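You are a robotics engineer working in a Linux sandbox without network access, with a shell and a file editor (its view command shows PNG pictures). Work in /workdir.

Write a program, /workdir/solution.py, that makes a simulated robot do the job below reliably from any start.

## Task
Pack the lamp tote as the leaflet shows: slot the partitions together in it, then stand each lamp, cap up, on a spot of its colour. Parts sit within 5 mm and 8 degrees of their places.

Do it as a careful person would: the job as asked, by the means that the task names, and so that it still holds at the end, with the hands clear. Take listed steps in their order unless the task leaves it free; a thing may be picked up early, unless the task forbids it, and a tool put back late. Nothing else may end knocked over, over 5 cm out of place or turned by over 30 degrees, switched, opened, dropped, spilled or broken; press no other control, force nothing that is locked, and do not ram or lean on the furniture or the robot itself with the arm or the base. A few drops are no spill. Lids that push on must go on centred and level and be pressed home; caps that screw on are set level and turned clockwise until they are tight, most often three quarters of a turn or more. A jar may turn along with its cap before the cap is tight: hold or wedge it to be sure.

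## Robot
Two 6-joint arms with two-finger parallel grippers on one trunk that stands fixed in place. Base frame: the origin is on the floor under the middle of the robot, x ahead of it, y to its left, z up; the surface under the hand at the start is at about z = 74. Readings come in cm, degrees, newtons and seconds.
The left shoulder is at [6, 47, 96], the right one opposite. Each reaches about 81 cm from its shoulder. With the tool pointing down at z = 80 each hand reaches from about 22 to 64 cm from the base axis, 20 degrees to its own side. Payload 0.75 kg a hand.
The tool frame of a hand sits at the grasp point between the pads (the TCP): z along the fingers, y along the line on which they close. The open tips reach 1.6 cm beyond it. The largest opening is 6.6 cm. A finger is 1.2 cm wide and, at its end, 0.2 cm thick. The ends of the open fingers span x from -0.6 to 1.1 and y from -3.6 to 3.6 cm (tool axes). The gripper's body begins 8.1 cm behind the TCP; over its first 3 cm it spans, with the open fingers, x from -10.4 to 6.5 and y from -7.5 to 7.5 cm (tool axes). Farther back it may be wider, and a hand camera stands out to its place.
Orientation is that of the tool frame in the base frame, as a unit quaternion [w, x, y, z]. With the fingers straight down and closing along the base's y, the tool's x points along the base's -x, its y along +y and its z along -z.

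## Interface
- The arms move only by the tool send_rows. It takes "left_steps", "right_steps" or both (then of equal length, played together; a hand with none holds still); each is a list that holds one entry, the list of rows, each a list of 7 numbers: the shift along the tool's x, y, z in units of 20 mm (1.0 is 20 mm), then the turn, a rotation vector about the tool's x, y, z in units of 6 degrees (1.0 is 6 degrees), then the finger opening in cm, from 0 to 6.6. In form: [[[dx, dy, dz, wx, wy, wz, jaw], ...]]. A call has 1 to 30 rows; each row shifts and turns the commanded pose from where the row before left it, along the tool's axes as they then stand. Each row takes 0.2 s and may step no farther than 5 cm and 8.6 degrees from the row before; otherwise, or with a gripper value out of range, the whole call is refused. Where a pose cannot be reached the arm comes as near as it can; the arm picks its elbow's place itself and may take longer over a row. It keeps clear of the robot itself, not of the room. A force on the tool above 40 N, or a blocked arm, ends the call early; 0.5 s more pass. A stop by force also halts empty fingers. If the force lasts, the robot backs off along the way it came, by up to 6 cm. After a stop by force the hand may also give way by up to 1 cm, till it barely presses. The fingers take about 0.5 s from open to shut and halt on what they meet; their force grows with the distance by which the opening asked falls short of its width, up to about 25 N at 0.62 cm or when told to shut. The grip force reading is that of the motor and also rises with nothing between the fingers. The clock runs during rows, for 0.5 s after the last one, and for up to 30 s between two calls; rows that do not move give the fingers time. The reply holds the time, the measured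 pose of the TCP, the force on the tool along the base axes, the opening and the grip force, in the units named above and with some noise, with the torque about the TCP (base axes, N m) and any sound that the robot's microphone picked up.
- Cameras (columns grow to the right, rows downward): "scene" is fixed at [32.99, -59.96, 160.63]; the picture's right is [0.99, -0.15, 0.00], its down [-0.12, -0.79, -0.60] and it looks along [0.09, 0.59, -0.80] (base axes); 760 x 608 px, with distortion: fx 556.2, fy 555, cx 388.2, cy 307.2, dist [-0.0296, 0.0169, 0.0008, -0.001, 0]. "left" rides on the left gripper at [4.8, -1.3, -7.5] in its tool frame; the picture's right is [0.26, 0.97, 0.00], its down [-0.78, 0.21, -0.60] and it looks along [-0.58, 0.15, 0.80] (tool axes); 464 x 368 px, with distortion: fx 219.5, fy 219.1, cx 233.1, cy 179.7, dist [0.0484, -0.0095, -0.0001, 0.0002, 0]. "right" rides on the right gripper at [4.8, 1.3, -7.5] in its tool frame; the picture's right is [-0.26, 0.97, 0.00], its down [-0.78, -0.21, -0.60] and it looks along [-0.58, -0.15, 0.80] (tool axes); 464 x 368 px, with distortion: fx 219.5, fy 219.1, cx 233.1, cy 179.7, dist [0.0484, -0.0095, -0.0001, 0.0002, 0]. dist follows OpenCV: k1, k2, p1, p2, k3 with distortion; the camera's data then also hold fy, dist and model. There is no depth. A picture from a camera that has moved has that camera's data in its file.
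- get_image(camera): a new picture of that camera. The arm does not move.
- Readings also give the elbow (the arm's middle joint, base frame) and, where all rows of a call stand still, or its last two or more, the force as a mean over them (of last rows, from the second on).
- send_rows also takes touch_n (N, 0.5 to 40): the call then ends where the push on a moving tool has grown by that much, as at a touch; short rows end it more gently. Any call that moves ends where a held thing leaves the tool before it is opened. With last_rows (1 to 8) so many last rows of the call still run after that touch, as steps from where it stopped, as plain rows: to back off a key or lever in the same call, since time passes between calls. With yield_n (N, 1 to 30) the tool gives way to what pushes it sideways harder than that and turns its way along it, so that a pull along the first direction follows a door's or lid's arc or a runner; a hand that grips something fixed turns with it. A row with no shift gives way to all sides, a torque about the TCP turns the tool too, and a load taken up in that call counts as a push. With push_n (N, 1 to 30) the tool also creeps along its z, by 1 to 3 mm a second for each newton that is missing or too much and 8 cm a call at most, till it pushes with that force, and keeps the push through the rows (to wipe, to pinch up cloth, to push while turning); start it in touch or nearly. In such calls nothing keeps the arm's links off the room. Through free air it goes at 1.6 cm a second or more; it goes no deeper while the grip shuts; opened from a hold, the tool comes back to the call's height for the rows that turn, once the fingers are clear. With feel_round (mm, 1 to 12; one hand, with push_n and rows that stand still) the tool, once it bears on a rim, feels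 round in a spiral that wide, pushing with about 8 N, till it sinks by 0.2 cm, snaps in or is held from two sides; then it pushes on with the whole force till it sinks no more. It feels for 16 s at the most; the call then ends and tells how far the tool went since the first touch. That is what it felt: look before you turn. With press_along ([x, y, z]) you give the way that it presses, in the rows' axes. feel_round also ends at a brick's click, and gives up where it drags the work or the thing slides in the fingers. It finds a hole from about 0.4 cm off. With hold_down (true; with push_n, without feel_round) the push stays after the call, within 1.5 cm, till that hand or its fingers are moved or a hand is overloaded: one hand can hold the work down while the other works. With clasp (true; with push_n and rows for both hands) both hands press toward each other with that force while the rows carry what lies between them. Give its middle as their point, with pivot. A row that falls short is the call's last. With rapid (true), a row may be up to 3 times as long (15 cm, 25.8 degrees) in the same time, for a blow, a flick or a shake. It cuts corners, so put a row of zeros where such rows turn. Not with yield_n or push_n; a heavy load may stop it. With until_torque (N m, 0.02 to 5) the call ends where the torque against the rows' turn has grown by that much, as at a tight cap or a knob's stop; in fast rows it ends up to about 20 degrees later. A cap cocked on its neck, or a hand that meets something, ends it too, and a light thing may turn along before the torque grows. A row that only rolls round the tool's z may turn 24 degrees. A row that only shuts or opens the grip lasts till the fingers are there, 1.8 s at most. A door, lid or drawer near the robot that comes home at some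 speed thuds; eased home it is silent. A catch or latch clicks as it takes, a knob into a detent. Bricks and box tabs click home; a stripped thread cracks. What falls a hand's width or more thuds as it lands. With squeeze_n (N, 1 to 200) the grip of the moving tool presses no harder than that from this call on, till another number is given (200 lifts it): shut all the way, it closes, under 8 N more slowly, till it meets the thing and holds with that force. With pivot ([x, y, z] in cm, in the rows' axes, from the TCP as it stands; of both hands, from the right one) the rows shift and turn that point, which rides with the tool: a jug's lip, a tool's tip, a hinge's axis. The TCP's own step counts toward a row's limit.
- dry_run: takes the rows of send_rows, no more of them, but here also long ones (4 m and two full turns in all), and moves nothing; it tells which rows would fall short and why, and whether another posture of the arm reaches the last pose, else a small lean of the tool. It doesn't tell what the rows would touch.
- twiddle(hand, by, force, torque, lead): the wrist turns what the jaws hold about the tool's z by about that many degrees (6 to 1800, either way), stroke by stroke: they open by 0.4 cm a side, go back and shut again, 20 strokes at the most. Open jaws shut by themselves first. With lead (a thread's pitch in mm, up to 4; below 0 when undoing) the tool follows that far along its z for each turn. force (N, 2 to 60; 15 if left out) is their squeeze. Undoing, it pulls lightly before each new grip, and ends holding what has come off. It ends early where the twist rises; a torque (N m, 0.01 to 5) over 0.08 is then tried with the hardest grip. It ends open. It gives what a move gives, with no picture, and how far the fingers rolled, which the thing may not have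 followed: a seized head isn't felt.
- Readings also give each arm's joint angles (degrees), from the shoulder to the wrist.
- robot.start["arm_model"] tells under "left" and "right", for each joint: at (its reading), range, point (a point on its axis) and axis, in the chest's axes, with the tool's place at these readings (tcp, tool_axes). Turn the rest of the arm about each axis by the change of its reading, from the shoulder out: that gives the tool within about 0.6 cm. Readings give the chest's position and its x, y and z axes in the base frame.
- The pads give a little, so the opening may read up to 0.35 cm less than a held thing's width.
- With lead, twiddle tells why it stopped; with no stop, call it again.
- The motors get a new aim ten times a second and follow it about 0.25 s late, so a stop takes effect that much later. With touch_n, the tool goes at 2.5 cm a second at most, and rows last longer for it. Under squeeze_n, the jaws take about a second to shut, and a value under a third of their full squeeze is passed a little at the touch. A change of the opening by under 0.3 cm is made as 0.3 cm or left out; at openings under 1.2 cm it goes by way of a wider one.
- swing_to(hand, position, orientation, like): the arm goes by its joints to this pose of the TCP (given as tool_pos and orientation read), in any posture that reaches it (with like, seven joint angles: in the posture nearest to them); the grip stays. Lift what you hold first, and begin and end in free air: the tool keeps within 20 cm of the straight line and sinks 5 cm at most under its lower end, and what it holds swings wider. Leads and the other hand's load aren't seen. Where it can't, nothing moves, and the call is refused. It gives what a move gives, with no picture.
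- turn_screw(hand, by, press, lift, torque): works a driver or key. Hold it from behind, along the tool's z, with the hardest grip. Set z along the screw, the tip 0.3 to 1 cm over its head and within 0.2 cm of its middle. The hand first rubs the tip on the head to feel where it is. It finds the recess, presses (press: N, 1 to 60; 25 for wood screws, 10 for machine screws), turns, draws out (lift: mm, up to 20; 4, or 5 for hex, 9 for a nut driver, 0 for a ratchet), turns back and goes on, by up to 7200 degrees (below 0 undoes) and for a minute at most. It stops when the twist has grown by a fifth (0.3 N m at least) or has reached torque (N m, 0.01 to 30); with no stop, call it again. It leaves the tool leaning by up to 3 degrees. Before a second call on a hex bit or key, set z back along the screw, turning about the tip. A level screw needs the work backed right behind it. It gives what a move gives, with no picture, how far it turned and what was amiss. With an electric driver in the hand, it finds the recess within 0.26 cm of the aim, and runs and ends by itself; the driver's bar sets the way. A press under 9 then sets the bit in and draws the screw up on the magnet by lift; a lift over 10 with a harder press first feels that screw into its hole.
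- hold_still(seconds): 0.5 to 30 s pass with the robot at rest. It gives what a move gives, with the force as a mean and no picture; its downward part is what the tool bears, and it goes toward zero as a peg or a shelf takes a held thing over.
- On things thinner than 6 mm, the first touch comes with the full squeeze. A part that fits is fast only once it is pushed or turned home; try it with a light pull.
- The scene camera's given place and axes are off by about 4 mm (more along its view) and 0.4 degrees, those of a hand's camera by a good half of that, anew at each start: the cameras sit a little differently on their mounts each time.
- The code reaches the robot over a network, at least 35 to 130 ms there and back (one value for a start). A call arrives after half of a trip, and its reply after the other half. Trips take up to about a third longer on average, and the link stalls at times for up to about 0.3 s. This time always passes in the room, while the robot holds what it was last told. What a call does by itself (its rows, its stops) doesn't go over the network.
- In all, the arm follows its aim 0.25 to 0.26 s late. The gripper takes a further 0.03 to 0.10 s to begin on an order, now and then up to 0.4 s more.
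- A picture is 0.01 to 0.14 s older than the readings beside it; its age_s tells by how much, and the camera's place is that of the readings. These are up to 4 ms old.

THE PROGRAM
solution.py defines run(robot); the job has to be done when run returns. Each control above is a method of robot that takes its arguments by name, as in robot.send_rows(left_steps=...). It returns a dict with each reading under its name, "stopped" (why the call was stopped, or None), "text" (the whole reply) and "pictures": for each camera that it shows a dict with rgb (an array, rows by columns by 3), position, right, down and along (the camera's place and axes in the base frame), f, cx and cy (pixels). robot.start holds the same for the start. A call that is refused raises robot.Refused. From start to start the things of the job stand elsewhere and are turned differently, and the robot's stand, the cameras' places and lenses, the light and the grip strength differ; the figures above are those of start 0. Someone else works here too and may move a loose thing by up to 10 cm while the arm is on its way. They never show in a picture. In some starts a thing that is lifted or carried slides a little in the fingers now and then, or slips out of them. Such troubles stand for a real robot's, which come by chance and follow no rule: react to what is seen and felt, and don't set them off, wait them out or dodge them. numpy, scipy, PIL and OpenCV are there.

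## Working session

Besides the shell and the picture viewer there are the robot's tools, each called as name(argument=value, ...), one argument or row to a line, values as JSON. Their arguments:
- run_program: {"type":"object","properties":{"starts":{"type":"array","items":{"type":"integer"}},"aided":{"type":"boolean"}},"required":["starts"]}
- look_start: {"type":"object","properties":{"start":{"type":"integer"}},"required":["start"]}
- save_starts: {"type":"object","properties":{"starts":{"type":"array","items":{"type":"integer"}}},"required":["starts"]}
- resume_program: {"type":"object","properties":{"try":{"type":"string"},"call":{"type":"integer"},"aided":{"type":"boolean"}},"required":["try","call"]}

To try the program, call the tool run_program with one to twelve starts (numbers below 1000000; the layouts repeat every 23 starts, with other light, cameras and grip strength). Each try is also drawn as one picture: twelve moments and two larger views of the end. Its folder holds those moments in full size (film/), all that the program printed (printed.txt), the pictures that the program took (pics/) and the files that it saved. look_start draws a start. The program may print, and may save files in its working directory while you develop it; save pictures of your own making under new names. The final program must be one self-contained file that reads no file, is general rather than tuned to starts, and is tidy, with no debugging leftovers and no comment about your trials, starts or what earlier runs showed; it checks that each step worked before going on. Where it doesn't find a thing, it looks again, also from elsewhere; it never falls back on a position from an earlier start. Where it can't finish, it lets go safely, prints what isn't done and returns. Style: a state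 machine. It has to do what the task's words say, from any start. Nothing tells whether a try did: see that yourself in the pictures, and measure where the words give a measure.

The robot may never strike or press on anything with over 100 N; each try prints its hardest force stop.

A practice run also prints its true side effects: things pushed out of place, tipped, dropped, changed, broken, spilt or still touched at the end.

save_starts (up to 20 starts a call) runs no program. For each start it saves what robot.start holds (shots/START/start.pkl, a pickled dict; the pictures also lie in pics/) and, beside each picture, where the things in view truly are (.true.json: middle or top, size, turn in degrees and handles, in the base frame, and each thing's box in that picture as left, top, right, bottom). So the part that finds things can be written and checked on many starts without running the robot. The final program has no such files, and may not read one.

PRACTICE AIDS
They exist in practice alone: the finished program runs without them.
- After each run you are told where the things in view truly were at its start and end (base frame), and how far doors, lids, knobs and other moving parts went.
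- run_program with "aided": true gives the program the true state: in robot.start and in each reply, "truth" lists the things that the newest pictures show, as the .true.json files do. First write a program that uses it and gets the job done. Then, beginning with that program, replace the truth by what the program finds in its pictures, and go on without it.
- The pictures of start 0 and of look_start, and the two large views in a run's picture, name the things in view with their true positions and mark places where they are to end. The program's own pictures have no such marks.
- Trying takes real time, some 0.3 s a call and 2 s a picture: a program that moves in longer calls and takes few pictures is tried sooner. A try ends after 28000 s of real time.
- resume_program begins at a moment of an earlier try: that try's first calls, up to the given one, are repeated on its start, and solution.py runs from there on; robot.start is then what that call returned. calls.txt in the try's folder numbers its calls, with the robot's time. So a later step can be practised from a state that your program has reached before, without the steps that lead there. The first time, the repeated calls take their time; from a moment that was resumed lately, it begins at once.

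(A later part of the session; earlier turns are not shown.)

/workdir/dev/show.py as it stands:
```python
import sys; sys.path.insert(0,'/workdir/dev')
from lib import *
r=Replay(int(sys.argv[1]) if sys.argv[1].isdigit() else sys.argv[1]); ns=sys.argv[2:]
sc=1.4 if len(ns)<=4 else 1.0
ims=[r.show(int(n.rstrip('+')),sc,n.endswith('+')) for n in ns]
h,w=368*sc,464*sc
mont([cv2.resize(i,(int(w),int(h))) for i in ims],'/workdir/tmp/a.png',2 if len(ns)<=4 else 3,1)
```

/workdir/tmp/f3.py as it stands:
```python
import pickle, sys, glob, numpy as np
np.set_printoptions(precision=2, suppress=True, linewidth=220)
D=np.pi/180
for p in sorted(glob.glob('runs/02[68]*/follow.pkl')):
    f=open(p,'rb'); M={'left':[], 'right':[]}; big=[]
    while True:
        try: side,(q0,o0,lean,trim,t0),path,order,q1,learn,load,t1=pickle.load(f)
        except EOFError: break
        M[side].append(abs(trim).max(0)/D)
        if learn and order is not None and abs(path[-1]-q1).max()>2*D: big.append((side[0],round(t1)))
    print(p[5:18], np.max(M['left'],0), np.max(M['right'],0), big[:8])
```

run_program(
  starts=[2009,2019,2024,2025,2026,2027,2028,2029,2030,2031,2033,2034],
  aided=true,
)

```text
start 2009: the program ran to its end; ended at 1077 s after 485 calls; force stops 0; side effects: none; picture: runs/029_start2009/film.png
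truly, at the start (base frame, cm): grey lamp tote middle [39.8, -4.4, 76.7], turned -93.0 degrees; long partition middle [51.4, -1.6, 77.3], turned -92.0 degrees; short partition middle [40.4, -30.6, 77.3], turned -18.0 degrees; short partition middle [39.2, -34.4, 77.3], turned -18.0 degrees; short partition middle [37.9, -38.2, 77.3], turned -18.0 degrees; short partition middle [36.7, -42.0, 77.3], turned -18.0 degrees; red reflector lamp middle [57.5, 12.9, 77.8], turned 64.0 degrees; red reflector lamp middle [25.1, -37.9, 77.8], turned -17.0 degrees; yellow reflector lamp middle [38.0, 35.1, 77.8], turned -144.0 degrees; yellow reflector lamp middle [50.5, 24.0, 77.8], turned -31.0 degrees; green reflector lamp middle [51.1, -43.7, 77.8], turned -174.0 degrees; green reflector lamp middle [29.7, 28.1, 77.8], turned 83.0 degrees; blue reflector lamp middle [23.4, -6.9, 77.8], turned 28.0 degrees; blue reflector lamp middle [24.4, -18.9, 77.8], turned -73.0 degrees; white reflector lamp middle [63.4, 29.8, 77.8], turned 100.0 degrees; white reflector lamp middle [38.4, 18.2, 77.8], turned -31.0 degrees
truly, at the end (base frame, cm): grey lamp tote middle [39.8, -4.3, 76.7], turned -93.0 degrees; long partition middle [39.7, -4.3, 76.9], turned -93.0 degrees; short partition middle [40.2, 4.2, 76.9], turned -4.0 degrees; short partition middle [39.9, -1.5, 76.9], turned -4.0 degrees; short partition middle [39.6, -7.2, 76.9], turned -3.0 degrees; short partition middle [39.2, -12.8, 76.9], turned -3.0 degrees; red reflector lamp middle [43.1, 6.9, 78.2], turned 45.0 degrees; red reflector lamp middle [37.6, 7.3, 78.2], turned -80.0 degrees; yellow reflector lamp middle [37.2, 1.5, 78.2], turned -178.0 degrees; yellow reflector lamp middle [42.9, 1.1, 78.2], turned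 -54.0 degrees; green reflector lamp middle [42.7, -4.4, 78.2], turned -133.0 degrees; green reflector lamp middle [36.9, -4.2, 78.2], turned 5.0 degrees; blue reflector lamp middle [42.2, -10.2, 78.2], turned 9.0 degrees; blue reflector lamp middle [36.6, -9.8, 78.2], turned -92.0 degrees; white reflector lamp middle [36.3, -15.5, 78.2], turned 21.0 degrees; white reflector lamp middle [41.9, -15.9, 78.2], turned 57.0 degrees
The tote is packed.
calls 485 pics 171 clock 1076.8 cpu 60

start 2019: the program ran to its end; ended at 1164 s after 521 calls; force stops 0; side effects: none; picture: runs/029_start2019/film.png
truly, at the start (base frame, cm): grey lamp tote middle [37.7, -4.3, 76.7], turned -87.0 degrees; long partition middle [49.2, -11.9, 77.3], turned -92.0 degrees; short partition middle [47.2, -32.2, 77.3], turned -5.0 degrees; short partition middle [46.8, -36.2, 77.3], turned -5.0 degrees; short partition middle [46.4, -40.2, 77.3], turned -5.0 degrees; short partition middle [46.1, -44.2, 77.3], turned -5.0 degrees; red reflector lamp middle [58.1, 11.2, 77.8], turned -122.0 degrees; red reflector lamp middle [32.4, -30.5, 77.8], turned -30.0 degrees; yellow reflector lamp middle [22.7, -9.5, 77.8], turned 164.0 degrees; yellow reflector lamp middle [27.9, 24.6, 77.8], turned -53.0 degrees; green reflector lamp middle [29.3, -43.7, 77.8], turned -99.0 degrees; green reflector lamp middle [40.3, 18.2, 77.8], turned 99.0 degrees; blue reflector lamp middle [60.3, 22.8, 77.8], turned 72.0 degrees; blue reflector lamp middle [22.7, -17.9, 77.8], turned 113.0 degrees; white reflector lamp middle [41.3, 29.0, 77.8], turned 153.0 degrees; white reflector lamp middle [23.6, 13.8, 77.8], turned -133.0 degrees
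truly, at the end (base frame, cm): grey lamp tote middle [37.8, -4.3, 76.7], turned -86.0 degrees; long partition middle [37.8, -4.3, 76.9], turned -86.0 degrees; short partition middle [37.3, 4.2, 76.9], turned 3.0 degrees; short partition middle [38.1, -7.1, 76.9], turned 1.0 degrees; short partition middle [38.4, -12.7, 76.9], turned 3.0 degrees; short partition middle [37.7, -1.5, 76.9], turned 3.0 degrees; red reflector lamp middle [40.0, 7.1, 78.2], turned 137.0 degrees; red reflector lamp middle [34.3, 6.8, 78.2], turned -86.0 degrees; yellow reflector lamp middle [34.6, 1.1, 78.2], turned 168.0 degrees; yellow reflector lamp middle [40.3, 1.6, 78.2], turned -49.0 degrees; green reflector lamp middle [40.5, -4.2, 78.2], turned 25.0 degrees; green reflector lamp middle [35.2, -4.4, 78.2], turned 102.0 degrees; blue reflector lamp middle [35.4, -10.2, 78.2], turned 61.0 degrees; blue reflector lamp middle [41.0, -9.8, 78.2], turned 117.0 degrees; white reflector lamp middle [35.8, -15.8, 78.2], turned -158.0 degrees; white reflector lamp middle [41.2, -15.5, 78.2], turned 174.0 degrees
Trouble in fetch: the red lamp is not seen in its place
The tote is packed.
calls 521 pics 185 clock 1164.0 cpu 71

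start 2024: the program ran to its end; ended at 1129 s after 515 calls; force stops 0; side effects: none; picture: runs/029_start2024/film.png
truly, at the start (base frame, cm): grey lamp tote middle [44.1, 0.8, 76.7], turned -87.0 degrees; long partition middle [59.1, -1.5, 77.3], turned -82.0 degrees; short partition middle [58.4, -21.7, 77.3], turned -1.0 degrees; short partition middle [58.3, -25.7, 77.3], turned -1.0 degrees; short partition middle [58.1, -29.7, 77.3], turned -1.0 degrees; short partition middle [58.0, -33.7, 77.3], turned -1.0 degrees; red reflector lamp middle [63.9, 23.2, 77.8], turned -118.0 degrees; red reflector lamp middle [39.2, -37.5, 77.8], turned 31.0 degrees; yellow reflector lamp middle [32.3, 32.7, 77.8], turned -89.0 degrees; yellow reflector lamp middle [57.2, 32.2, 77.8], turned 77.0 degrees; green reflector lamp middle [40.8, -22.6, 77.8], turned -12.0 degrees; green reflector lamp middle [48.8, 24.9, 77.8], turned -42.0 degrees; blue reflector lamp middle [30.7, 25.2, 77.8], turned 18.0 degrees; blue reflector lamp middle [28.8, -17.8, 77.8], turned 33.0 degrees; white reflector lamp middle [40.1, 44.1, 77.8], turned 73.0 degrees; white reflector lamp middle [30.5, 9.3, 77.8], turned -66.0 degrees
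truly, at the end (base frame, cm): grey lamp tote middle [44.4, 0.7, 76.7], turned -87.0 degrees; long partition middle [44.4, 0.7, 76.9], turned -87.0 degrees; short partition middle [44.0, 9.2, 76.9], turned -177.0 degrees; short partition middle [44.8, -7.9, 76.9], turned 2.0 degrees; short partition middle [44.2, 3.5, 76.9], turned 3.0 degrees; short partition middle [44.5, -2.2, 76.9], turned 2.0 degrees; red reflector lamp middle [46.7, 12.3, 78.2], turned -145.0 degrees; red reflector lamp middle [41.0, 11.8, 78.2], turned 4.0 degrees; yellow reflector lamp middle [46.9, 6.6, 78.2], turned -100.0 degrees; yellow reflector lamp middle [41.3, 6.2, 78.2], turned 50.0 degrees; green reflector lamp middle [41.5, 0.5, 78.2], turned 3.0 degrees; green reflector lamp middle [47.2, 0.9, 78.2], turned -53.0 degrees; blue reflector lamp middle [41.8, -5.1, 78.2], turned -54.0 degrees; blue reflector lamp middle [47.6, -4.9, 78.2], turned -23.0 degrees; white reflector lamp middle [42.1, -10.8, 78.2], turned -58.0 degrees; white reflector lamp middle [48.0, -10.5, 78.2], turned -90.0 degrees
The tote is packed.
calls 515 pics 174 clock 1129.0 cpu 62

start 2025: the program ran to its end; ended at 1196 s after 546 calls; force stops 0; side effects: none; picture: runs/029_start2025/film.png
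truly, at the start (base frame, cm): grey lamp tote middle [49.7, 6.6, 76.7], turned -87.0 degrees; long partition middle [61.7, 0.1, 77.3], turned -93.0 degrees; short partition middle [48.4, -18.3, 77.3], turned -9.0 degrees; short partition middle [47.8, -22.3, 77.3], turned -9.0 degrees; short partition middle [47.2, -26.2, 77.3], turned -9.0 degrees; short partition middle [46.6, -30.2, 77.3], turned -9.0 degrees; red reflector lamp middle [74.3, 34.1, 77.8], turned 38.0 degrees; red reflector lamp middle [35.1, -3.9, 77.8], turned 5.0 degrees; yellow reflector lamp middle [43.8, 49.0, 77.8], turned 60.0 degrees; yellow reflector lamp middle [53.3, 46.3, 77.8], turned -83.0 degrees; green reflector lamp middle [32.8, -16.3, 77.8], turned -101.0 degrees; green reflector lamp middle [50.4, 32.3, 77.8], turned 133.0 degrees; blue reflector lamp middle [42.1, 28.7, 77.8], turned -85.0 degrees; blue reflector lamp middle [33.9, 3.0, 77.8], turned -2.0 degrees; white reflector lamp middle [66.4, 29.0, 77.8], turned 176.0 degrees; white reflector lamp middle [33.2, 18.5, 77.8], turned -124.0 degrees
truly, at the end (base frame, cm): grey lamp tote middle [49.7, 6.6, 76.7], turned -87.0 degrees; long partition middle [49.7, 6.6, 76.9], turned 93.0 degrees; short partition middle [49.9, 3.8, 76.9], turned 5.0 degrees; short partition middle [50.2, -2.0, 76.9], turned 3.0 degrees; short partition middle [49.6, 9.5, 76.9], turned 3.0 degrees; short partition middle [49.3, 15.1, 76.9], turned -177.0 degrees; red reflector lamp middle [52.1, 18.2, 78.2], turned 101.0 degrees; red reflector lamp middle [46.2, 17.9, 78.2], turned 24.0 degrees; yellow reflector lamp middle [46.6, 12.1, 78.2], turned 18.0 degrees; yellow reflector lamp middle [52.2, 12.6, 78.2], turned -122.0 degrees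; green reflector lamp middle [52.4, 6.9, 78.2], turned -83.0 degrees; green reflector lamp middle [46.8, 6.5, 78.2], turned 106.0 degrees; blue reflector lamp middle [47.0, 0.8, 78.2], turned -127.0 degrees; blue reflector lamp middle [52.8, 1.2, 78.2], turned -14.0 degrees; white reflector lamp middle [47.4, -4.9, 78.2], turned 120.0 degrees; white reflector lamp middle [53.1, -4.6, 78.2], turned -136.0 degrees
The tote is packed.
calls 546 pics 185 clock 1195.6 cpu 68

start 2026: the program ran to its end; ended at 1144 s after 507 calls; force stops 0; side effects: none; picture: runs/029_start2026/film.png
truly, at the start (base frame, cm): grey lamp tote middle [41.4, -3.5, 76.7], turned -101.0 degrees; long partition middle [59.0, -4.7, 77.3], turned -89.0 degrees; short partition middle [52.7, -25.9, 77.3], turned -6.0 degrees; short partition middle [52.3, -29.9, 77.3], turned -6.0 degrees; short partition middle [51.9, -33.9, 77.3], turned -6.0 degrees; short partition middle [51.5, -37.9, 77.3], turned -6.0 degrees; red reflector lamp middle [49.4, 20.3, 77.8], turned -169.0 degrees; red reflector lamp middle [41.2, -34.8, 77.8], turned -80.0 degrees; yellow reflector lamp middle [58.7, 36.6, 77.8], turned -12.0 degrees; yellow reflector lamp middle [30.1, 35.0, 77.8], turned 28.0 degrees; green reflector lamp middle [33.2, -33.1, 77.8], turned 80.0 degrees; green reflector lamp middle [39.8, 25.8, 77.8], turned -99.0 degrees; blue reflector lamp middle [34.4, 17.1, 77.8], turned 157.0 degrees; blue reflector lamp middle [28.7, -24.7, 77.8], turned 70.0 degrees; white reflector lamp middle [60.2, 25.5, 77.8], turned -120.0 degrees; white reflector lamp middle [28.2, 1.8, 77.8], turned 83.0 degrees
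truly, at the end (base frame, cm): grey lamp tote middle [41.6, -3.3, 76.7], turned -101.0 degrees; long partition middle [41.6, -3.3, 76.9], turned -101.0 degrees; short partition middle [43.2, 5.1, 76.9], turned 169.0 degrees; short partition middle [41.1, -6.1, 76.9], turned -11.0 degrees; short partition middle [40.0, -11.7, 76.9], turned -11.0 degrees; short partition middle [42.1, -0.5, 76.9], turned -9.0 degrees; red reflector lamp middle [46.6, 7.3, 78.2], turned 166.0 degrees; red reflector lamp middle [40.8, 8.4, 78.2], turned 0.0 degrees; yellow reflector lamp middle [45.3, 1.8, 78.2], turned -51.0 degrees; yellow reflector lamp middle [39.8, 2.8, 78.2], turned 3.0 degrees; green reflector lamp middle [44.3, -3.7, 78.2], turned 41.0 degrees; green reflector lamp middle [38.7, -2.8, 78.2], turned -155.0 degrees; blue reflector lamp middle [37.8, -8.3, 78.2], turned 87.0 degrees; blue reflector lamp middle [43.3, -9.5, 78.2], turned 150.0 degrees; white reflector lamp middle [36.7, -13.9, 78.2], turned 154.0 degrees; white reflector lamp middle [42.3, -14.9, 78.2], turned 57.0 degrees
The tote is packed.
calls 507 pics 173 clock 1143.8 cpu 61

start 2027: the program ran to its end; ended at 1135 s after 514 calls; force stops 0; side effects: none; picture: runs/029_start2027/film.png
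truly, at the start (base frame, cm): grey lamp tote middle [47.5, -1.1, 76.7], turned -96.0 degrees; long partition middle [62.5, 1.1, 77.3], turned -78.0 degrees; short partition middle [47.0, -21.1, 77.3], turned 14.0 degrees; short partition middle [48.0, -25.0, 77.3], turned 14.0 degrees; short partition middle [48.9, -28.9, 77.3], turned 14.0 degrees; short partition middle [49.9, -32.8, 77.3], turned 14.0 degrees; red reflector lamp middle [33.9, 9.6, 77.8], turned 141.0 degrees; red reflector lamp middle [64.6, -20.6, 77.8], turned 151.0 degrees; yellow reflector lamp middle [48.3, 37.0, 77.8], turned 132.0 degrees; yellow reflector lamp middle [51.1, 22.4, 77.8], turned -83.0 degrees; green reflector lamp middle [50.4, -42.0, 77.8], turned 151.0 degrees; green reflector lamp middle [36.3, 34.5, 77.8], turned 81.0 degrees; blue reflector lamp middle [59.0, 37.4, 77.8], turned -96.0 degrees; blue reflector lamp middle [33.6, -13.4, 77.8], turned 114.0 degrees; white reflector lamp middle [60.2, 27.4, 77.8], turned -95.0 degrees; white reflector lamp middle [41.8, 18.9, 77.8], turned 92.0 degrees
truly, at the end (base frame, cm): grey lamp tote middle [47.4, -1.1, 76.7], turned -96.0 degrees; long partition middle [47.4, -1.2, 76.9], turned -96.0 degrees; short partition middle [47.7, 1.6, 76.9], turned -6.0 degrees; short partition middle [47.1, -4.0, 76.9], turned -5.0 degrees; short partition middle [46.6, -9.7, 76.9], turned -6.0 degrees; short partition middle [48.3, 7.4, 76.9], turned -7.0 degrees; red reflector lamp middle [51.4, 9.9, 78.2], turned 150.0 degrees; red reflector lamp middle [45.6, 10.3, 78.2], turned 130.0 degrees; yellow reflector lamp middle [45.2, 4.8, 78.2], turned 81.0 degrees; yellow reflector lamp middle [50.8, 4.3, 78.2], turned -134.0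 degrees; green reflector lamp middle [50.3, -1.3, 78.2], turned 130.0 degrees; green reflector lamp middle [44.7, -0.9, 78.2], turned 90.0 degrees; blue reflector lamp middle [44.0, -6.4, 78.2], turned -131.0 degrees; blue reflector lamp middle [49.8, -7.0, 78.2], turned 92.0 degrees; white reflector lamp middle [43.7, -12.2, 78.2], turned -161.0 degrees; white reflector lamp middle [49.2, -12.8, 78.2], turned 56.0 degrees
The tote is packed.
calls 514 pics 178 clock 1134.7 cpu 67

start 2028: the program ran to its end; ended at 1142 s after 534 calls; force stops 0; side effects: none; picture: runs/029_start2028/film.png
truly, at the start (base frame, cm): grey lamp tote middle [38.5, -8.8, 76.7], turned -88.0 degrees; long partition middle [53.4, -4.7, 77.3], turned -88.0 degrees; short partition middle [49.5, -29.6, 77.3], turned -34.0 degrees; short partition middle [47.3, -32.9, 77.3], turned -34.0 degrees; short partition middle [45.0, -36.2, 77.3], turned -34.0 degrees; short partition middle [42.8, -39.5, 77.3], turned -34.0 degrees; red reflector lamp middle [48.3, 28.3, 77.8], turned 139.0 degrees; red reflector lamp middle [28.4, -52.5, 77.8], turned -165.0 degrees; yellow reflector lamp middle [37.2, 20.2, 77.8], turned 86.0 degrees; yellow reflector lamp middle [24.7, -1.8, 77.8], turned -26.0 degrees; green reflector lamp middle [24.4, -20.3, 77.8], turned 163.0 degrees; green reflector lamp middle [38.3, 11.7, 77.8], turned 1.0 degrees; blue reflector lamp middle [23.4, 14.1, 77.8], turned 49.0 degrees; blue reflector lamp middle [25.0, -41.9, 77.8], turned -103.0 degrees; white reflector lamp middle [50.7, 19.0, 77.8], turned 133.0 degrees; white reflector lamp middle [26.1, -11.9, 77.8], turned 167.0 degrees
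truly, at the end (base frame, cm): grey lamp tote middle [38.7, -8.4, 76.7], turned -89.0 degrees; long partition middle [38.7, -8.4, 76.9], turned -89.0 degrees; short partition middle [38.8, -11.2, 76.9], turned 0.0 degrees; short partition middle [38.9, -17.0, 76.9], turned 1.0 degrees; short partition middle [38.6, -5.5, 76.9], turned 1.0 degrees; short partition middle [38.5, 0.1, 76.9], turned 1.0 degrees; red reflector lamp middle [41.3, 3.1, 78.2], turned 111.0 degrees; red reflector lamp middle [35.3, 2.8, 78.2], turned -104.0 degrees; yellow reflector lamp middle [35.8, -2.8, 78.2], turned 58.0 degrees; yellow reflector lamp middle [41.3, -2.8, 78.2], turned 21.0 degrees; green reflector lamp middle [41.4, -8.6, 78.2], turned -120.0 degrees; green reflector lamp middle [35.8, -8.3, 78.2], turned 48.0 degrees; blue reflector lamp middle [41.6, -14.2, 78.2], turned 80.0 degrees; blue reflector lamp middle [35.9, -14.3, 78.2], turned -71.0 degrees; white reflector lamp middle [41.7, -19.9, 78.2], turned 180.0 degrees; white reflector lamp middle [36.2, -19.9, 78.2], turned 153.0 degrees
Trouble in insert: the long partition does not go in
Trouble in insert: the long partition does not go in
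Trouble in insert: the long partition does not go in
The tote is packed.
calls 534 pics 192 clock 1142.2 cpu 60

start 2029: the program ran to its end; ended at 1034 s after 471 calls; force stops 0; side effects: none; picture: runs/029_start2029/film.png
truly, at the start (base frame, cm): grey lamp tote middle [37.9, -11.0, 76.7], turned -93.0 degrees; long partition middle [52.0, -12.4, 77.3], turned -77.0 degrees; short partition middle [45.0, -30.0, 77.3], turned 0.0 degrees; short partition middle [45.0, -34.0, 77.3], turned 0.0 degrees; short partition middle [45.0, -38.0, 77.3], turned 0.0 degrees; short partition middle [45.0, -42.0, 77.3], turned 0.0 degrees; red reflector lamp middle [58.8, 25.9, 77.8], turned 15.0 degrees; red reflector lamp middle [59.0, -35.5, 77.8], turned 98.0 degrees; yellow reflector lamp middle [40.0, 25.6, 77.8], turned -130.0 degrees; yellow reflector lamp middle [36.1, 33.6, 77.8], turned 83.0 degrees; green reflector lamp middle [24.2, -20.7, 77.8], turned -162.0 degrees; green reflector lamp middle [50.6, 18.6, 77.8], turned -27.0 degrees; blue reflector lamp middle [22.9, 7.1, 77.8], turned 165.0 degrees; blue reflector lamp middle [25.6, -42.4, 77.8], turned 117.0 degrees; white reflector lamp middle [23.3, 22.6, 77.8], turned 76.0 degrees; white reflector lamp middle [24.6, -1.3, 77.8], turned -86.0 degrees
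truly, at the end (base frame, cm): grey lamp tote middle [38.0, -11.0, 76.7], turned -93.0 degrees; long partition middle [38.1, -11.0, 76.9], turned -93.0 degrees; short partition middle [37.8, -13.9, 76.9], turned -4.0 degrees; short partition middle [37.6, -19.6, 76.9], turned -3.0 degrees; short partition middle [38.2, -8.1, 76.9], turned -3.0 degrees; short partition middle [38.5, -2.5, 76.9], turned -4.0 degrees; red reflector lamp middle [35.8, 0.6, 78.2], turned 123.0 degrees; yellow reflector lamp middle [35.4, -5.1, 78.2], turned -134.0 degrees; yellow reflector lamp middle [41.2, -5.5, 78.2], turned -10.0 degrees; green reflector lamp middle [40.8, -11.3, 78.2], turned -75.0 degrees; green reflector lamp middle [35.2, -10.9, 78.2], turned -60.0 degrees; blue reflector lamp middle [34.8, -16.5, 78.2], turned -153.0 degrees; blue reflector lamp middle [40.5, -16.9, 78.2], turned 144.0 degrees; white reflector lamp middle [40.2, -22.8, 78.2], turned 102.0 degrees; white reflector lamp middle [34.6, -22.2, 78.2], turned -104.0 degrees; wide partition holder middle [45.0, -36.3, 75.1], turned 0.0 degrees
The tote is packed.
calls 471 pics 170 clock 1033.6 cpu 57

start 2030: the program ran to its end; ended at 1351 s after 589 calls; force stops 0; side effects: none; picture: runs/029_start2030/film.png
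truly, at the start (base frame, cm): grey lamp tote middle [49.0, 7.5, 76.7], turned -88.0 degrees; long partition middle [61.6, 10.7, 77.3], turned -89.0 degrees; short partition middle [54.4, -12.3, 77.3], turned 13.0 degrees; short partition middle [55.3, -16.2, 77.3], turned 13.0 degrees; short partition middle [56.2, -20.1, 77.3], turned 13.0 degrees; short partition middle [57.1, -24.0, 77.3], turned 13.0 degrees; red reflector lamp middle [35.4, 39.3, 77.8], turned 29.0 degrees; red reflector lamp middle [41.1, -17.7, 77.8], turned -144.0 degrees; yellow reflector lamp middle [72.4, 31.7, 77.8], turned 87.0 degrees; yellow reflector lamp middle [54.6, 26.8, 77.8], turned -81.0 degrees; green reflector lamp middle [39.2, -37.2, 77.8], turned 48.0 degrees; green reflector lamp middle [70.9, 25.0, 77.8], turned 0.0 degrees; blue reflector lamp middle [43.9, 28.9, 77.8], turned 142.0 degrees; blue reflector lamp middle [37.4, -6.1, 77.8], turned 12.0 degrees; white reflector lamp middle [50.9, 39.7, 77.8], turned -120.0 degrees; white reflector lamp middle [37.8, 18.2, 77.8], turned 76.0 degrees
truly, at the end (base frame, cm): grey lamp tote middle [48.5, 7.6, 76.7], turned -88.0 degrees; long partition middle [48.5, 7.6, 76.9], turned -88.0 degrees; short partition middle [48.6, 4.8, 76.9], turned -178.0 degrees; short partition middle [48.8, -1.0, 76.9], turned 2.0 degrees; short partition middle [48.4, 10.4, 76.9], turned -178.0 degrees; short partition middle [48.2, 16.1, 76.9], turned -178.0 degrees; red reflector lamp middle [45.1, 18.9, 78.2], turned -87.0 degrees; red reflector lamp middle [50.9, 19.2, 78.2], turned -53.0 degrees; yellow reflector lamp middle [51.3, 13.5, 78.2], turned 150.0 degrees; yellow reflector lamp middle [45.3, 13.3, 78.2], turned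 -93.0 degrees; green reflector lamp middle [45.7, 7.3, 78.2], turned 140.0 degrees; green reflector lamp middle [51.4, 7.7, 78.2], turned -27.0 degrees; blue reflector lamp middle [45.8, 2.0, 78.2], turned 118.0 degrees; blue reflector lamp middle [51.5, 2.2, 78.2], turned 30.0 degrees; white reflector lamp middle [52.1, -3.7, 78.2], turned -102.0 degrees; white reflector lamp middle [46.1, -4.0, 78.2], turned 123.0 degrees
The tote is packed.
calls 589 pics 199 clock 1351.1 cpu 75

start 2031: the program ran to its end; ended at 1093 s after 497 calls; force stops 0; side effects: none; picture: runs/029_start2031/film.png
truly, at the start (base frame, cm): grey lamp tote middle [45.6, 2.3, 76.7], turned -81.0 degrees; long partition middle [59.5, 7.3, 77.3], turned -87.0 degrees; short partition middle [56.0, -24.1, 77.3], turned -28.0 degrees; short partition middle [54.2, -27.6, 77.3], turned -28.0 degrees; short partition middle [52.3, -31.2, 77.3], turned -28.0 degrees; short partition middle [50.4, -34.7, 77.3], turned -28.0 degrees; red reflector lamp middle [43.8, 23.7, 77.8], turned 119.0 degrees; red reflector lamp middle [31.5, -3.3, 77.8], turned 159.0 degrees; yellow reflector lamp middle [54.2, 29.1, 77.8], turned 108.0 degrees; yellow reflector lamp middle [34.5, 24.1, 77.8], turned 81.0 degrees; green reflector lamp middle [40.7, -17.4, 77.8], turned -2.0 degrees; green reflector lamp middle [59.7, 41.7, 77.8], turned 68.0 degrees; blue reflector lamp middle [37.5, 38.7, 77.8], turned -157.0 degrees; blue reflector lamp middle [38.1, -27.9, 77.8], turned 64.0 degrees; white reflector lamp middle [51.1, 39.6, 77.8], turned 62.0 degrees; white reflector lamp middle [31.3, 7.6, 77.8], turned 56.0 degrees
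truly, at the end (base frame, cm): grey lamp tote middle [45.5, 2.1, 76.7], turned -81.0 degrees; long partition middle [45.6, 2.2, 76.9], turned -80.0 degrees; short partition middle [45.0, 4.9, 76.9], turned 9.0 degrees; short partition middle [44.1, 10.6, 76.9], turned -170.0 degrees; short partition middle [46.0, -0.7, 76.9], turned 9.0 degrees; short partition middle [46.9, -6.3, 76.9], turned 9.0 degrees; red reflector lamp middle [40.8, 12.9, 78.2], turned 112.0 degrees; red reflector lamp middle [46.4, 13.8, 78.2], turned -176.0 degrees; yellow reflector lamp middle [47.3, 8.2, 78.2], turned 87.0 degrees; yellow reflector lamp middle [41.8, 7.3, 78.2], turned 90.0 degrees; green reflector lamp middle [42.8, 1.8, 78.2], turned 7.0 degrees; green reflector lamp middle [48.4, 2.5, 78.2], turned 47.0 degrees; blue reflector lamp middle [43.7, -3.9, 78.2], turned -117.0 degrees; blue reflector lamp middle [49.3, -2.9, 78.2], turned 132.0 degrees; white reflector lamp middle [44.5, -9.5, 78.2], turned 70.0 degrees; white reflector lamp middle [50.2, -8.5, 78.2], turned 50.0 degrees
The tote is packed.
calls 497 pics 173 clock 1093.3 cpu 63

start 2033: the program ran to its end; ended at 1244 s after 556 calls; force stops 0; side effects: none; picture: runs/029_start2033/film.png
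truly, at the start (base frame, cm): grey lamp tote middle [49.0, -5.9, 76.7], turned 87.0 degrees; long partition middle [62.3, -2.6, 77.3], turned -81.0 degrees; short partition middle [66.9, -30.1, 77.3], turned -24.0 degrees; short partition middle [65.3, -33.7, 77.3], turned -24.0 degrees; short partition middle [63.6, -37.3, 77.3], turned -24.0 degrees; short partition middle [62.0, -41.0, 77.3], turned -24.0 degrees; red reflector lamp middle [56.6, 26.7, 77.8], turned -178.0 degrees; red reflector lamp middle [34.0, -6.9, 77.8], turned 106.0 degrees; yellow reflector lamp middle [54.4, 16.9, 77.8], turned -177.0 degrees; yellow reflector lamp middle [44.2, 23.4, 77.8], turned 145.0 degrees; green reflector lamp middle [38.7, -29.1, 77.8], turned 83.0 degrees; green reflector lamp middle [35.5, 6.1, 77.8], turned -6.0 degrees; blue reflector lamp middle [30.3, 17.5, 77.8], turned -102.0 degrees; blue reflector lamp middle [44.8, -42.7, 77.8], turned -53.0 degrees; white reflector lamp middle [39.8, 35.1, 77.8], turned -78.0 degrees; white reflector lamp middle [62.9, 16.5, 77.8], turned 69.0 degrees
truly, at the end (base frame, cm): grey lamp tote middle [49.1, -5.9, 76.7], turned 87.0 degrees; long partition middle [49.2, -6.0, 76.9], turned -93.0 degrees; short partition middle [49.6, 2.6, 76.9], turned -3.0 degrees; short partition middle [49.2, -3.2, 76.9], turned -3.0 degrees; short partition middle [49.0, -8.8, 76.9], turned -3.0 degrees; short partition middle [48.7, -14.5, 76.9], turned -3.0 degrees; red reflector lamp middle [51.3, -17.5, 78.2], turned 119.0 degrees; red reflector lamp middle [45.7, -17.1, 78.2], turned 88.0 degrees; yellow reflector lamp middle [45.9, -11.4, 78.2], turned 121.0 degrees; yellow reflector lamp middle [51.5, -11.9, 78.2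], turned 96.0 degrees; green reflector lamp middle [46.3, -5.8, 78.2], turned 116.0 degrees; green reflector lamp middle [52.1, -6.0, 78.2], turned -24.0 degrees; blue reflector lamp middle [52.1, -0.4, 78.2], turned -165.0 degrees; blue reflector lamp middle [46.5, -0.2, 78.2], turned 31.0 degrees; white reflector lamp middle [46.9, 5.5, 78.2], turned -141.0 degrees; white reflector lamp middle [52.5, 5.3, 78.2], turned 52.0 degrees
The tote is packed.
calls 556 pics 190 clock 1244.3 cpu 71

start 2034: the program ran to its end; ended at 1084 s after 493 calls; force stops 0; side effects: none; picture: runs/029_start2034/film.png
truly, at the start (base frame, cm): grey lamp tote middle [38.9, -10.5, 76.7], turned -91.0 degrees; long partition middle [53.8, -2.5, 77.3], turned -88.0 degrees; short partition middle [59.8, -30.3, 77.3], turned -16.0 degrees; short partition middle [58.7, -34.2, 77.3], turned -16.0 degrees; short partition middle [57.6, -38.0, 77.3], turned -16.0 degrees; short partition middle [56.5, -41.9, 77.3], turned -16.0 degrees; red reflector lamp middle [27.7, 21.5, 77.8], turned 172.0 degrees; red reflector lamp middle [33.1, -42.1, 77.8], turned -49.0 degrees; yellow reflector lamp middle [58.7, 20.9, 77.8], turned 43.0 degrees; yellow reflector lamp middle [38.9, 23.5, 77.8], turned 120.0 degrees; green reflector lamp middle [40.4, -32.8, 77.8], turned 58.0 degrees; green reflector lamp middle [64.5, 9.3, 77.8], turned 54.0 degrees; blue reflector lamp middle [48.2, 13.4, 77.8], turned -117.0 degrees; blue reflector lamp middle [27.5, -20.4, 77.8], turned 70.0 degrees; white reflector lamp middle [48.1, 31.6, 77.8], turned -174.0 degrees; white reflector lamp middle [35.0, 11.2, 77.8], turned -38.0 degrees
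truly, at the end (base frame, cm): grey lamp tote middle [38.7, -10.4, 76.7], turned -92.0 degrees; long partition middle [38.8, -10.3, 76.9], turned -92.0 degrees; short partition middle [38.7, -13.2, 76.9], turned 0.0 degrees; short partition middle [38.5, -18.9, 76.9], turned -2.0 degrees; short partition middle [39.0, -1.9, 76.9], turned -2.0 degrees; short partition middle [38.9, -7.5, 76.9], turned -2.0 degrees; red reflector lamp middle [36.3, 1.1, 78.2], turned 171.0 degrees; red reflector lamp middle [42.0, 0.9, 78.2], turned -80.0 degrees; yellow reflector lamp middle [41.9, -4.9, 78.2], turned 27.0 degrees; yellow reflector lamp middle [36.0, -4.6, 78.2], turned 134.0 degrees; green reflector lamp middle [41.8, -10.3, 78.2], turned 72.0 degrees; green reflector lamp middle [35.9, -10.4, 78.2], turned 22.0 degrees; blue reflector lamp middle [35.7, -16.0, 78.2], turned -87.0 degrees; blue reflector lamp middle [41.4, -16.1, 78.2], turned 54.0 degrees; white reflector lamp middle [35.5, -21.6, 78.2], turned 110.0 degrees; white reflector lamp middle [41.3, -22.1, 78.2], turned -145.0 degrees
The tote is packed.
calls 493 pics 176 clock 1083.7 cpu 61
```

```bash
cd /workdir && python dev/chk.py $(ls runs | grep ^029) | cut -c1-40; grep -c REFUSED runs/029*/log.txt | tr '\n' ' '; grep -h "REFUSED\|STOPPED" runs/029*/log.txt | cut -c1-250 | sort | uniq -c; sed -i 's/02\[68\]/029/' tmp/f3.py; python tmp/f3.py; for r in 028 029; do grep -h "settle" runs/$r*/log.txt | awk '{a+=$2;b+=$4;c+=$6;n++; if($4>0.25)k++} END{print n,a/n,b/n,c/n,k}'; done; awk '/^INSERT/{f++} f>=1&&f<=4' runs/029_start2028/log.txt | head -75 | cut -c1-190
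```

```text
029_start2009 15 max 0.17 3 lo(0.0,-0.1 
029_start2019 15 max 0.27 3 lo(0.0,0.0 0
029_start2024 15 max 0.17 1 lo(0.0,0.0 0
029_start2025 15 max 0.22 2 lo(0.0,0.0 0
029_start2026 15 max 0.20 2 lo(0.0,0.0 0
029_start2027 15 max 0.34 1 lo(0.1,0.0 0
029_start2028 15 max 0.38 1 lo(0.0,0.0 0
029_start2029 15 max 0.28 1 lo(-0.0,0.1 
029_start2030 15 max 0.36 1 lo(0.0,0.0 0
029_start2031 15 max 0.24 1 lo(-0.1,0.1 
029_start2033 15 max 0.22 2 lo(-0.1,-0.1
029_start2034 15 max 0.33 2 lo(-0.1,0.1 
runs/029_start2009/log.txt:0 runs/029_start2019/log.txt:0 runs/029_start2024/log.txt:0 runs/029_start2025/log.txt:0 runs/029_start2026/log.txt:0 runs/029_start2027/log.txt:0 runs/029_start2028/log.txt:0 runs/029_start2029/log.txt:0 runs/029_start2030/log.txt:0 runs/029_start2031/log.txt:0 runs/029_start2033/log.txt:0 runs/029_start2034/log.txt:0 029_start2009 [0.22 0.64 0.77 0.32 0.48 0.33] [0.19 0.7  1.06 0.32 0.53 0.51] [('r', 264)]
029_start2019 [0.15 0.31 0.67 0.24 0.37 0.43] [0.15 0.39 0.52 0.3  0.42 0.4 ] []
029_start2024 [0.21 0.4  0.65 0.24 0.58 0.35] [0.13 0.56 0.58 0.38 0.39 0.35] []
029_start2025 [0.13 0.5  0.74 0.28 0.55 0.35] [0.15 0.37 0.69 0.56 0.5  0.6 ] []
029_start2026 [0.18 0.45 0.64 0.38 0.49 0.37] [0.24 0.46 0.56 0.38 0.41 0.45] []
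029_start2027 [0.13 0.49 0.73 0.62 0.49 0.55] [0.14 0.6  1.12 0.35 0.54 0.31] []
029_start2028 [0.24 0.38 0.59 0.39 0.41 0.4 ] [0.19 0.32 0.53 0.27 0.45 0.43] []
029_start2029 [0.32 0.28 0.44 0.38 0.42 0.43] [0.19 0.37 0.38 0.39 0.37 0.51] []
029_start2030 [0.11 0.5  0.71 0.32 0.62 0.39] [0.29 0.47 0.65 0.5  0.45 0.51] []
029_start2031 [0.15 0.39 0.57 0.33 0.33 0.49] [0.25 0.55 0.99 0.32 0.59 0.4 ] []
029_start2033 [0.31 0.6  0.78 0.37 0.79 0.35] [0.16 0.54 0.8  0.2  0.62 0.37] []
029_start2034 [0.17 0.38 0.65 0.38 0.36 0.46] [0.14 0.5  0.52 0.22 0.34 0.33] []
581 0.194561 0.125645 0.967298 11
581 0.195508 0.113236 0.960413 8
INSERT t=177 call=63 cpu=10 right x -5.4 z 3.5 tilt 10 flip 0 lean 0 cost 0.07
   v23 left tote True 294/328 [-0.04 -0.02  0.03  0.03  0.01  0.  ] jumps 0 est-true [-0.06  0.    0.  ] dyaw -0.2 tilt 0.0/0
   v24 right tote True 141/155 [-0.02 -0.01  0.08 -0.03 -0.    0.  ] jumps 0 est-true [-0.06  0.    0.  ] dyaw -0.2 tilt 0.0/0
   v[23, 24] load True 137/173 slid [ 0.3  -0.17 -0.18 -0.05 -0.05 -0.01] w 0.18 est-true [-0.04  0.03  0.11] dyaw -0.1 tilt 0.6/1
   v25 left tote True 174/185 [-0.02 -0.04  0.06  0.01  0.02  0.  ] jumps 0 est-true [-0.06  0.    0.  ] dyaw -0.2 tilt 0.0/0
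   v26 right tote True 127/128 [-0.03 -0.02  0.06 -0.03  0.01  0.01] jumps 0 est-true [-0.06 -0.    0.  ] dyaw -0.2 tilt 0.0/0
   v[25, 26] load True 164/204 slid [-0.49 -0.58 -0.49  0.08 -0.01  0.09] w 0.18 est-true [-0.11  0.01  0.02] dyaw 0.5 tilt 0.5/0
   settle 0.32 -> 0.12 in 2
   lower True off [-0.28 -0.09 -0.24 -0.06 -0.22  0.18] F [-8.4, -8.6, 1.8]
   v27 left tote True 179/188 [-0.01 -0.04 -0.04  0.03  0.1  -0.  ] jumps 0 est-true [-0.04 -0.02  0.  ] dyaw -0.2 tilt 0.0/0
   v28 right tote True 119/122 [-0.02 -0.02  0.03 -0.01  0.06  0.  ] jumps 0 est-true [-0.05  0.01  0.  ] dyaw -0.2 tilt 0.0/0
   v[27, 28] load True 161/205 slid [-0.34 -2.11 -0.46  0.05  0.01 -0.  ] w 0.18 est-true [-0.09 -0.01  0.  ] dyaw 1.1 tilt 0.9/2
>>> Trouble in insert: the long partition does not go in
RECOVER t=199 call=75 cpu=12
CARRY t=206 call=79 cpu=12
INSERT t=206 call=79 cpu=12 right x -5.3 z 3.5 tilt 7 flip 0 lean 0 cost 0.06
   v29 left tote True 283/329 [-0.03 -0.   -0.08 -0.    0.03 -0.01] jumps 0 est-true [-0.05  0.03  0.  ] dyaw -0.3 tilt 0.0/0
   v30 right tote True 142/150 [-0.03 -0.04  0.09 -0.02 -0.01  0.01] jumps 0 est-true [-0.06  0.02  0.  ] dyaw -0.2 tilt 0.0/0
   v[29, 30] load True 130/171 slid [ 0.64  0.68  0.73 -0.08 -0.01 -0.1 ] w 0.18 est-true [-0.   -0.04  0.05] dyaw 0.3 tilt 0.9/1
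   v31 left tote True 174/188 [-0.   -0.05  0.02  0.03  0.03  0.  ] jumps 0 est-true [-0.05  0.03  0.  ] dyaw -0.2 tilt 0.0/0
   v32 right tote True 118/127 [ 0.   -0.02 -0.01  0.    0.02 -0.01] jumps 0 est-true [-0.05  0.04  0.  ] dyaw -0.2 tilt 0.0/0
   v[31, 32] load True 163/200 slid [-0.47 -0.75 -0.6   0.05  0.02  0.07] w 0.18 est-true [-0.15 -0.    0.06] dyaw 1.5 tilt 0.6/1
   settle 0.64 -> 0.07 in 4
   lower True off [-0.33 -0.14 -0.07 -0.05 -0.23  0.21] F [-5.6, -7.1, 2.7]
   v33 left tote True 176/187 [-0.03 -0.03 -0.08  0.03  0.09  0.01] jumps 0 est-true [-0.03  0.01  0.  ] dyaw 0.7 tilt 0.0/0
   v34 right tote True 115/122 [-0.   -0.02  0.05 -0.02  0.03 -0.  ] jumps 0 est-true [-0.04  0.03  0.  ] dyaw 0.7 tilt 0.0/0
   v[33, 34] load True 158/205 slid [-0.13 -2.13 -0.16  0.03 -0.01 -0.02] w 0.18 est-true [-0.15 -0.04  0.06] dyaw 0.9 tilt 0.9/2
>>> Trouble in insert: the long partition does not go in
RECOVER t=226 call=93 cpu=13
CARRY t=233 call=97 cpu=13
INSERT t=233 call=97 cpu=13 right x -5.3 z 3.5 tilt 5 flip 0 lean 0 cost 0.17
   v35 left tote True 285/326 [-0.03  0.02 -0.03  0.    0.01 -0.01] jumps 0 est-true [-0.04  0.04  0.  ] dyaw 0.7 tilt 0.0/0
   v36 right tote True 136/142 [-0.01 -0.01  0.02 -0.01 -0.01 -0.01] jumps 0 est-true [-0.04  0.03  0.  ] dyaw 0.7 tilt 0.0/0
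   v[35, 36] load True 134/175 slid [ 0.5   0.54  0.89 -0.08 -0.02 -0.08] w 0.18 est-true [-0.01 -0.04  0.1 ] dyaw 0.7 tilt 1.0/1
   v37 left tote True 172/183 [-0.03 -0.03 -0.03  0.01  0.02  0.  ] jumps 0 est-true [-0.04  0.04  0.  ] dyaw 0.7 tilt 0.0/0
   v38 right tote True 120/126 [-0.01 -0.02  0.02  0.    0.01 -0.  ] jumps 0 est-true [-0.04  0.04  0.  ] dyaw 0.7 tilt 0.0/0
   v[37, 38] load True 159/199 slid [-0.37 -0.59 -0.56  0.07  0.01  0.11] w 0.18 est-true [-0.09  0.    0.03] dyaw 1.2 tilt 0.4/0
   settle 0.31 -> 0.11 in 6
   lower True off [-0.12 -0.2  -0.11 -0.05 -0.17  0.18] F [-5.8, -6.6, 3.3]
   v39 left tote True 179/186 [-0.03 -0.05 -0.12  0.05  0.15  0.02] jumps 0 est-true [-0.   -0.03  0.  ] dyaw 0.6 tilt 0.0/0
   v40 right tote True 114/119 [-0.02 -0.02  0.04 -0.01  0.05  0.01] jumps 0 est-true [-0.01 -0.    0.  ] dyaw 0.6 tilt 0.0/0
   v[39, 40] load True 162/203 slid [-0.2  -1.95 -0.28  0.03  0.01 -0.03] w 0.18 est-true [-0.1  -0.05  0.03] dyaw 0.9 tilt 0.9/2
>>> Trouble in insert: the long partition does not go in
RECOVER t=257 call=113 cpu=14
CARRY t=264 call=117 cpu=14
INSERT t=264 call=117 cpu=14 right x -5.3 z 3.5 tilt 3 flip 0 lean 0 cost 0.43
   v41 left tote True 287/325 [-0.01  0.02 -0.03 -0.    0.03 -0.02] jumps 0 est-true [-0.01  0.02  0.  ] dyaw 0.6 tilt 0.0/0
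   v42 right tote True 134/143 [-0.03 -0.01  0.06  0.02  0.    0.01] jumps 0 est-true [0.   0.03 0.  ] dyaw 0.6 tilt 0.0/0
   v[41, 42] load True 127/170 slid [ 0.52  0.59  0.68 -0.08 -0.03 -0.02] w 0.18 est-true [-0.02  0.02  0.05] dyaw 0.7 tilt 1.0/1
   v43 left tote True 175/185 [-0.02 -0.04 -0.04  0.01  0.01  0.  ] jumps 0 est-true [0.01 0.03 0.  ] dyaw 0.6 tilt 0.0/0
   v44 right tote True 118/123 [ 0.   -0.02 -0.03 -0.01 -0.   -0.  ] jumps 0 est-true [0.   0.03 0.  ] dyaw 0.6 tilt 0.0/0
   v[43, 44] load True 160/201 slid [-0.31 -0.44 -0.3   0.03  0.01  0.04] w 0.18 est-true [-0.04 -0.02 -0.03] dyaw 0.6 tilt 0.4/0
   settle 0.27 -> 0.08 in 1
   lower True off [ 0.26  0.16  0.12  0.02  0.01 -0.01] F [-3.8, -4.9, 1.1]
   v45 left tote True 169/183 [-0.   -0.01  0.01 -0.03 -0.01 -0.01] jumps 0 est-true [-0.02  0.02  0.  ] dyaw 0.6 tilt 0.0/0
   v46 right tote True 116/122 [ 0.02 -0.02  0.01  0.01 -0.   -0.01] jumps 0 est-true [-0.01  0.02  0.  ] dyaw 0.6 tilt 0.0/0
   v[45, 46] load True 159/203 slid [-0.19 -0.3  -0.33 -0.   -0.01  0.04] w 0.18 est-true [-0.1  -0.04  0.01] dyaw 1.1 tilt 3.0/4
   lower True off [ 0.    0.02  0.39  0.   -0.03 -0.02] F [-8.7, -9.1, 0.1]
   lower True off [-0.23  0.07  0.28  0.01  0.02  0.  ] F [7.6, 8.1, -4.4]
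   v47 left tote True 163/177 [-0.03 -0.01 -0.14  0.05  0.01  0.01] jumps 0 est-true [-0.07  0.02  0.  ] dyaw 0.5 tilt 0.0/0
   v48 right tote True 111/117 [ 0.   -0.02 -0.02  0.01  0.02  0.  ] jumps 0 est-true [-0.07  0.04  0.  ] dyaw 0.5 tilt 0.0/0
   v[47, 48] load True 153/197 slid [ 0.16  0.28  0.45 -0.01 -0.01 -0.04] w 0.18 est-true [0.03 0.02 0.03] dyaw 0.5 tilt 0.7/1
   lower True off [ 0.02  0.06  0.21 -0.03  0.06 -0.07] F [2.0, 1.3, 2.8]
   lower True off [-0.1  -0.17  0.17  0.06 -0.01  0.19] F [0.9, 1.5, 5.2]
   v49 left tote True 150/187 [-0.01  0.02 -0.03 -0.01  0.01 -0.01] jumps 0 est-true [-0.07  0.05  0.  ] dyaw 0.5 tilt 0.0/0
   v50 right tote True 85/85 [-0.02 -0.01 -0.02 -0.    0.01  0.  ] jumps 0 est-true [-0.07  0.05  0.  ] dyaw 0.5 tilt 0.0/0
   v[49, 50] load True 170/178 slid [-0.65 -0.1  -0.19 -0.03 -0.01 -0.12] w 0.18 est-true [-0.06  0.1   0.13] dyaw 0.8 tilt 0.5/1
   grip right (1.8000000000000003,) width 1.78 force 0.1
   v51 left tote True 195/230 [-0.01  0.02  0.01 -0.01  0.01 -0.01] jumps 0 est-true [-0.08  0.06  0.  ] dyaw 0.5 tilt 0.0/0
   v52 right tote True 216/221 [-0.01 -0.01 -0.03  0.01 -0.03 -0.01] jumps 0 est-true [-0.07  0.04  0.  ] dyaw 0.5 tilt 0.0/0
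   packed lo 0.16/0.8
CHOOSE t=294 call=140 cpu=16
FETCH t=294 call=140 cpu=17 short partition [ 42.94 -39.52  74.8 ] right x -2.4 z 3.5 tilt 0 flip 0 lean 0 cost 0.05 goal [-8.55  0.  ]
   v53 right tote None 0/0
   v53 confirms ['wide h'] missing []
```

```bash
cd /workdir && python dev/show.py 029_start2028 25+ 26+ 27+ 28+; grep -h "load" runs/0{26,28,29}*/log.txt | head -0; for f in runs/0{26,28,29}*/log.txt; do awk -v f=${f:5:13} '/^INSERT/{i=1} /^CHOOSE/&&i{exit} i&&/load/{match($0,/dyaw [-0-9.]+/); s=s" "substr($0,RSTART+5,RLENGTH-5)} /Trouble/&&i{s=s" T"} END{print f,s}' $f; done
```

```text
026_start2001  1.6 0.7 0.7 0.8 0.9
026_start2002  0.3 0.1 0.0 0.3 -0.5
026_start2003  0.7 1.0 1.5 1.4 1.2
026_start2004  0.0 -0.5 -0.9 -0.4 -0.3
026_start2005  0.3 0.0 0.7 0.5 0.6
026_start2006  -0.5 0.3 -0.2 -0.1 -0.0
026_start2007  0.4 0.1 0.0 -0.0 0.1
026_start2008  -0.0 -0.6 -0.4 -0.3 -0.9
026_start2009  0.1 0.2 0.3 0.3 -0.3
026_start2010  -0.3 -0.3 0.6 0.6 0.1
026_start2011  0.0 0.3 0.5 0.3 -0.1
026_start2012  -0.3 0.5 0.2 -0.0 0.2
028_start2009  -0.1 0.4 -0.2 -0.2 0.1
028_start2013  -0.5 -0.2 -0.1 -0.4 0.2
028_start2014  -0.0 0.2 0.3 -0.7 -0.4
028_start2015  0.7 -0.0 0.6 0.4 0.7
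028_start2016  0.3 0.3 -0.3 -0.5 -0.0
028_start2017  -0.1 0.2 0.3 0.6 0.1
028_start2018  0.5 0.2 0.6 -0.3 0.6
028_start2019  -0.2 0.7 0.7 -0.2 0.7
028_start2020  0.4 0.5 0.3 0.5 0.1
028_start2021  -0.8 0.2 0.2 0.6 0.7
028_start2022  -0.4 -0.8 -1.2 -1.2 -1.1
028_start2023  1.2 0.5 -0.1 0.1 0.6
029_start2009  -0.3 -0.6 -0.0 0.2 -0.7
029_start2019  -0.4 -0.1 0.5 -0.3 0.7
029_start2024  0.4 0.8 0.6 0.8 0.6
029_start2025  0.3 0.3 0.2 0.2 0.2
029_start2026  0.0 0.8 0.6 1.4 1.5
029_start2027  0.4 -0.5 -0.2 -0.4 -0.6
029_start2028  -0.1 0.5 1.1 T 0.3 1.5 0.9 T 0.7 1.2 0.9 T 0.7 0.6 1.1 0.5 0.8
029_start2029  0.1 0.3 0.8 -0.2 -0.1
029_start2030  0.8 0.5 -0.1 0.1 0.1
029_start2031  -1.0 -0.3 -1.1 -1.1 -1.0
029_start2033  -0.6 0.6 0.3 0.4 0.5
029_start2034  0.1 0.8 1.1 1.2 0.5
```

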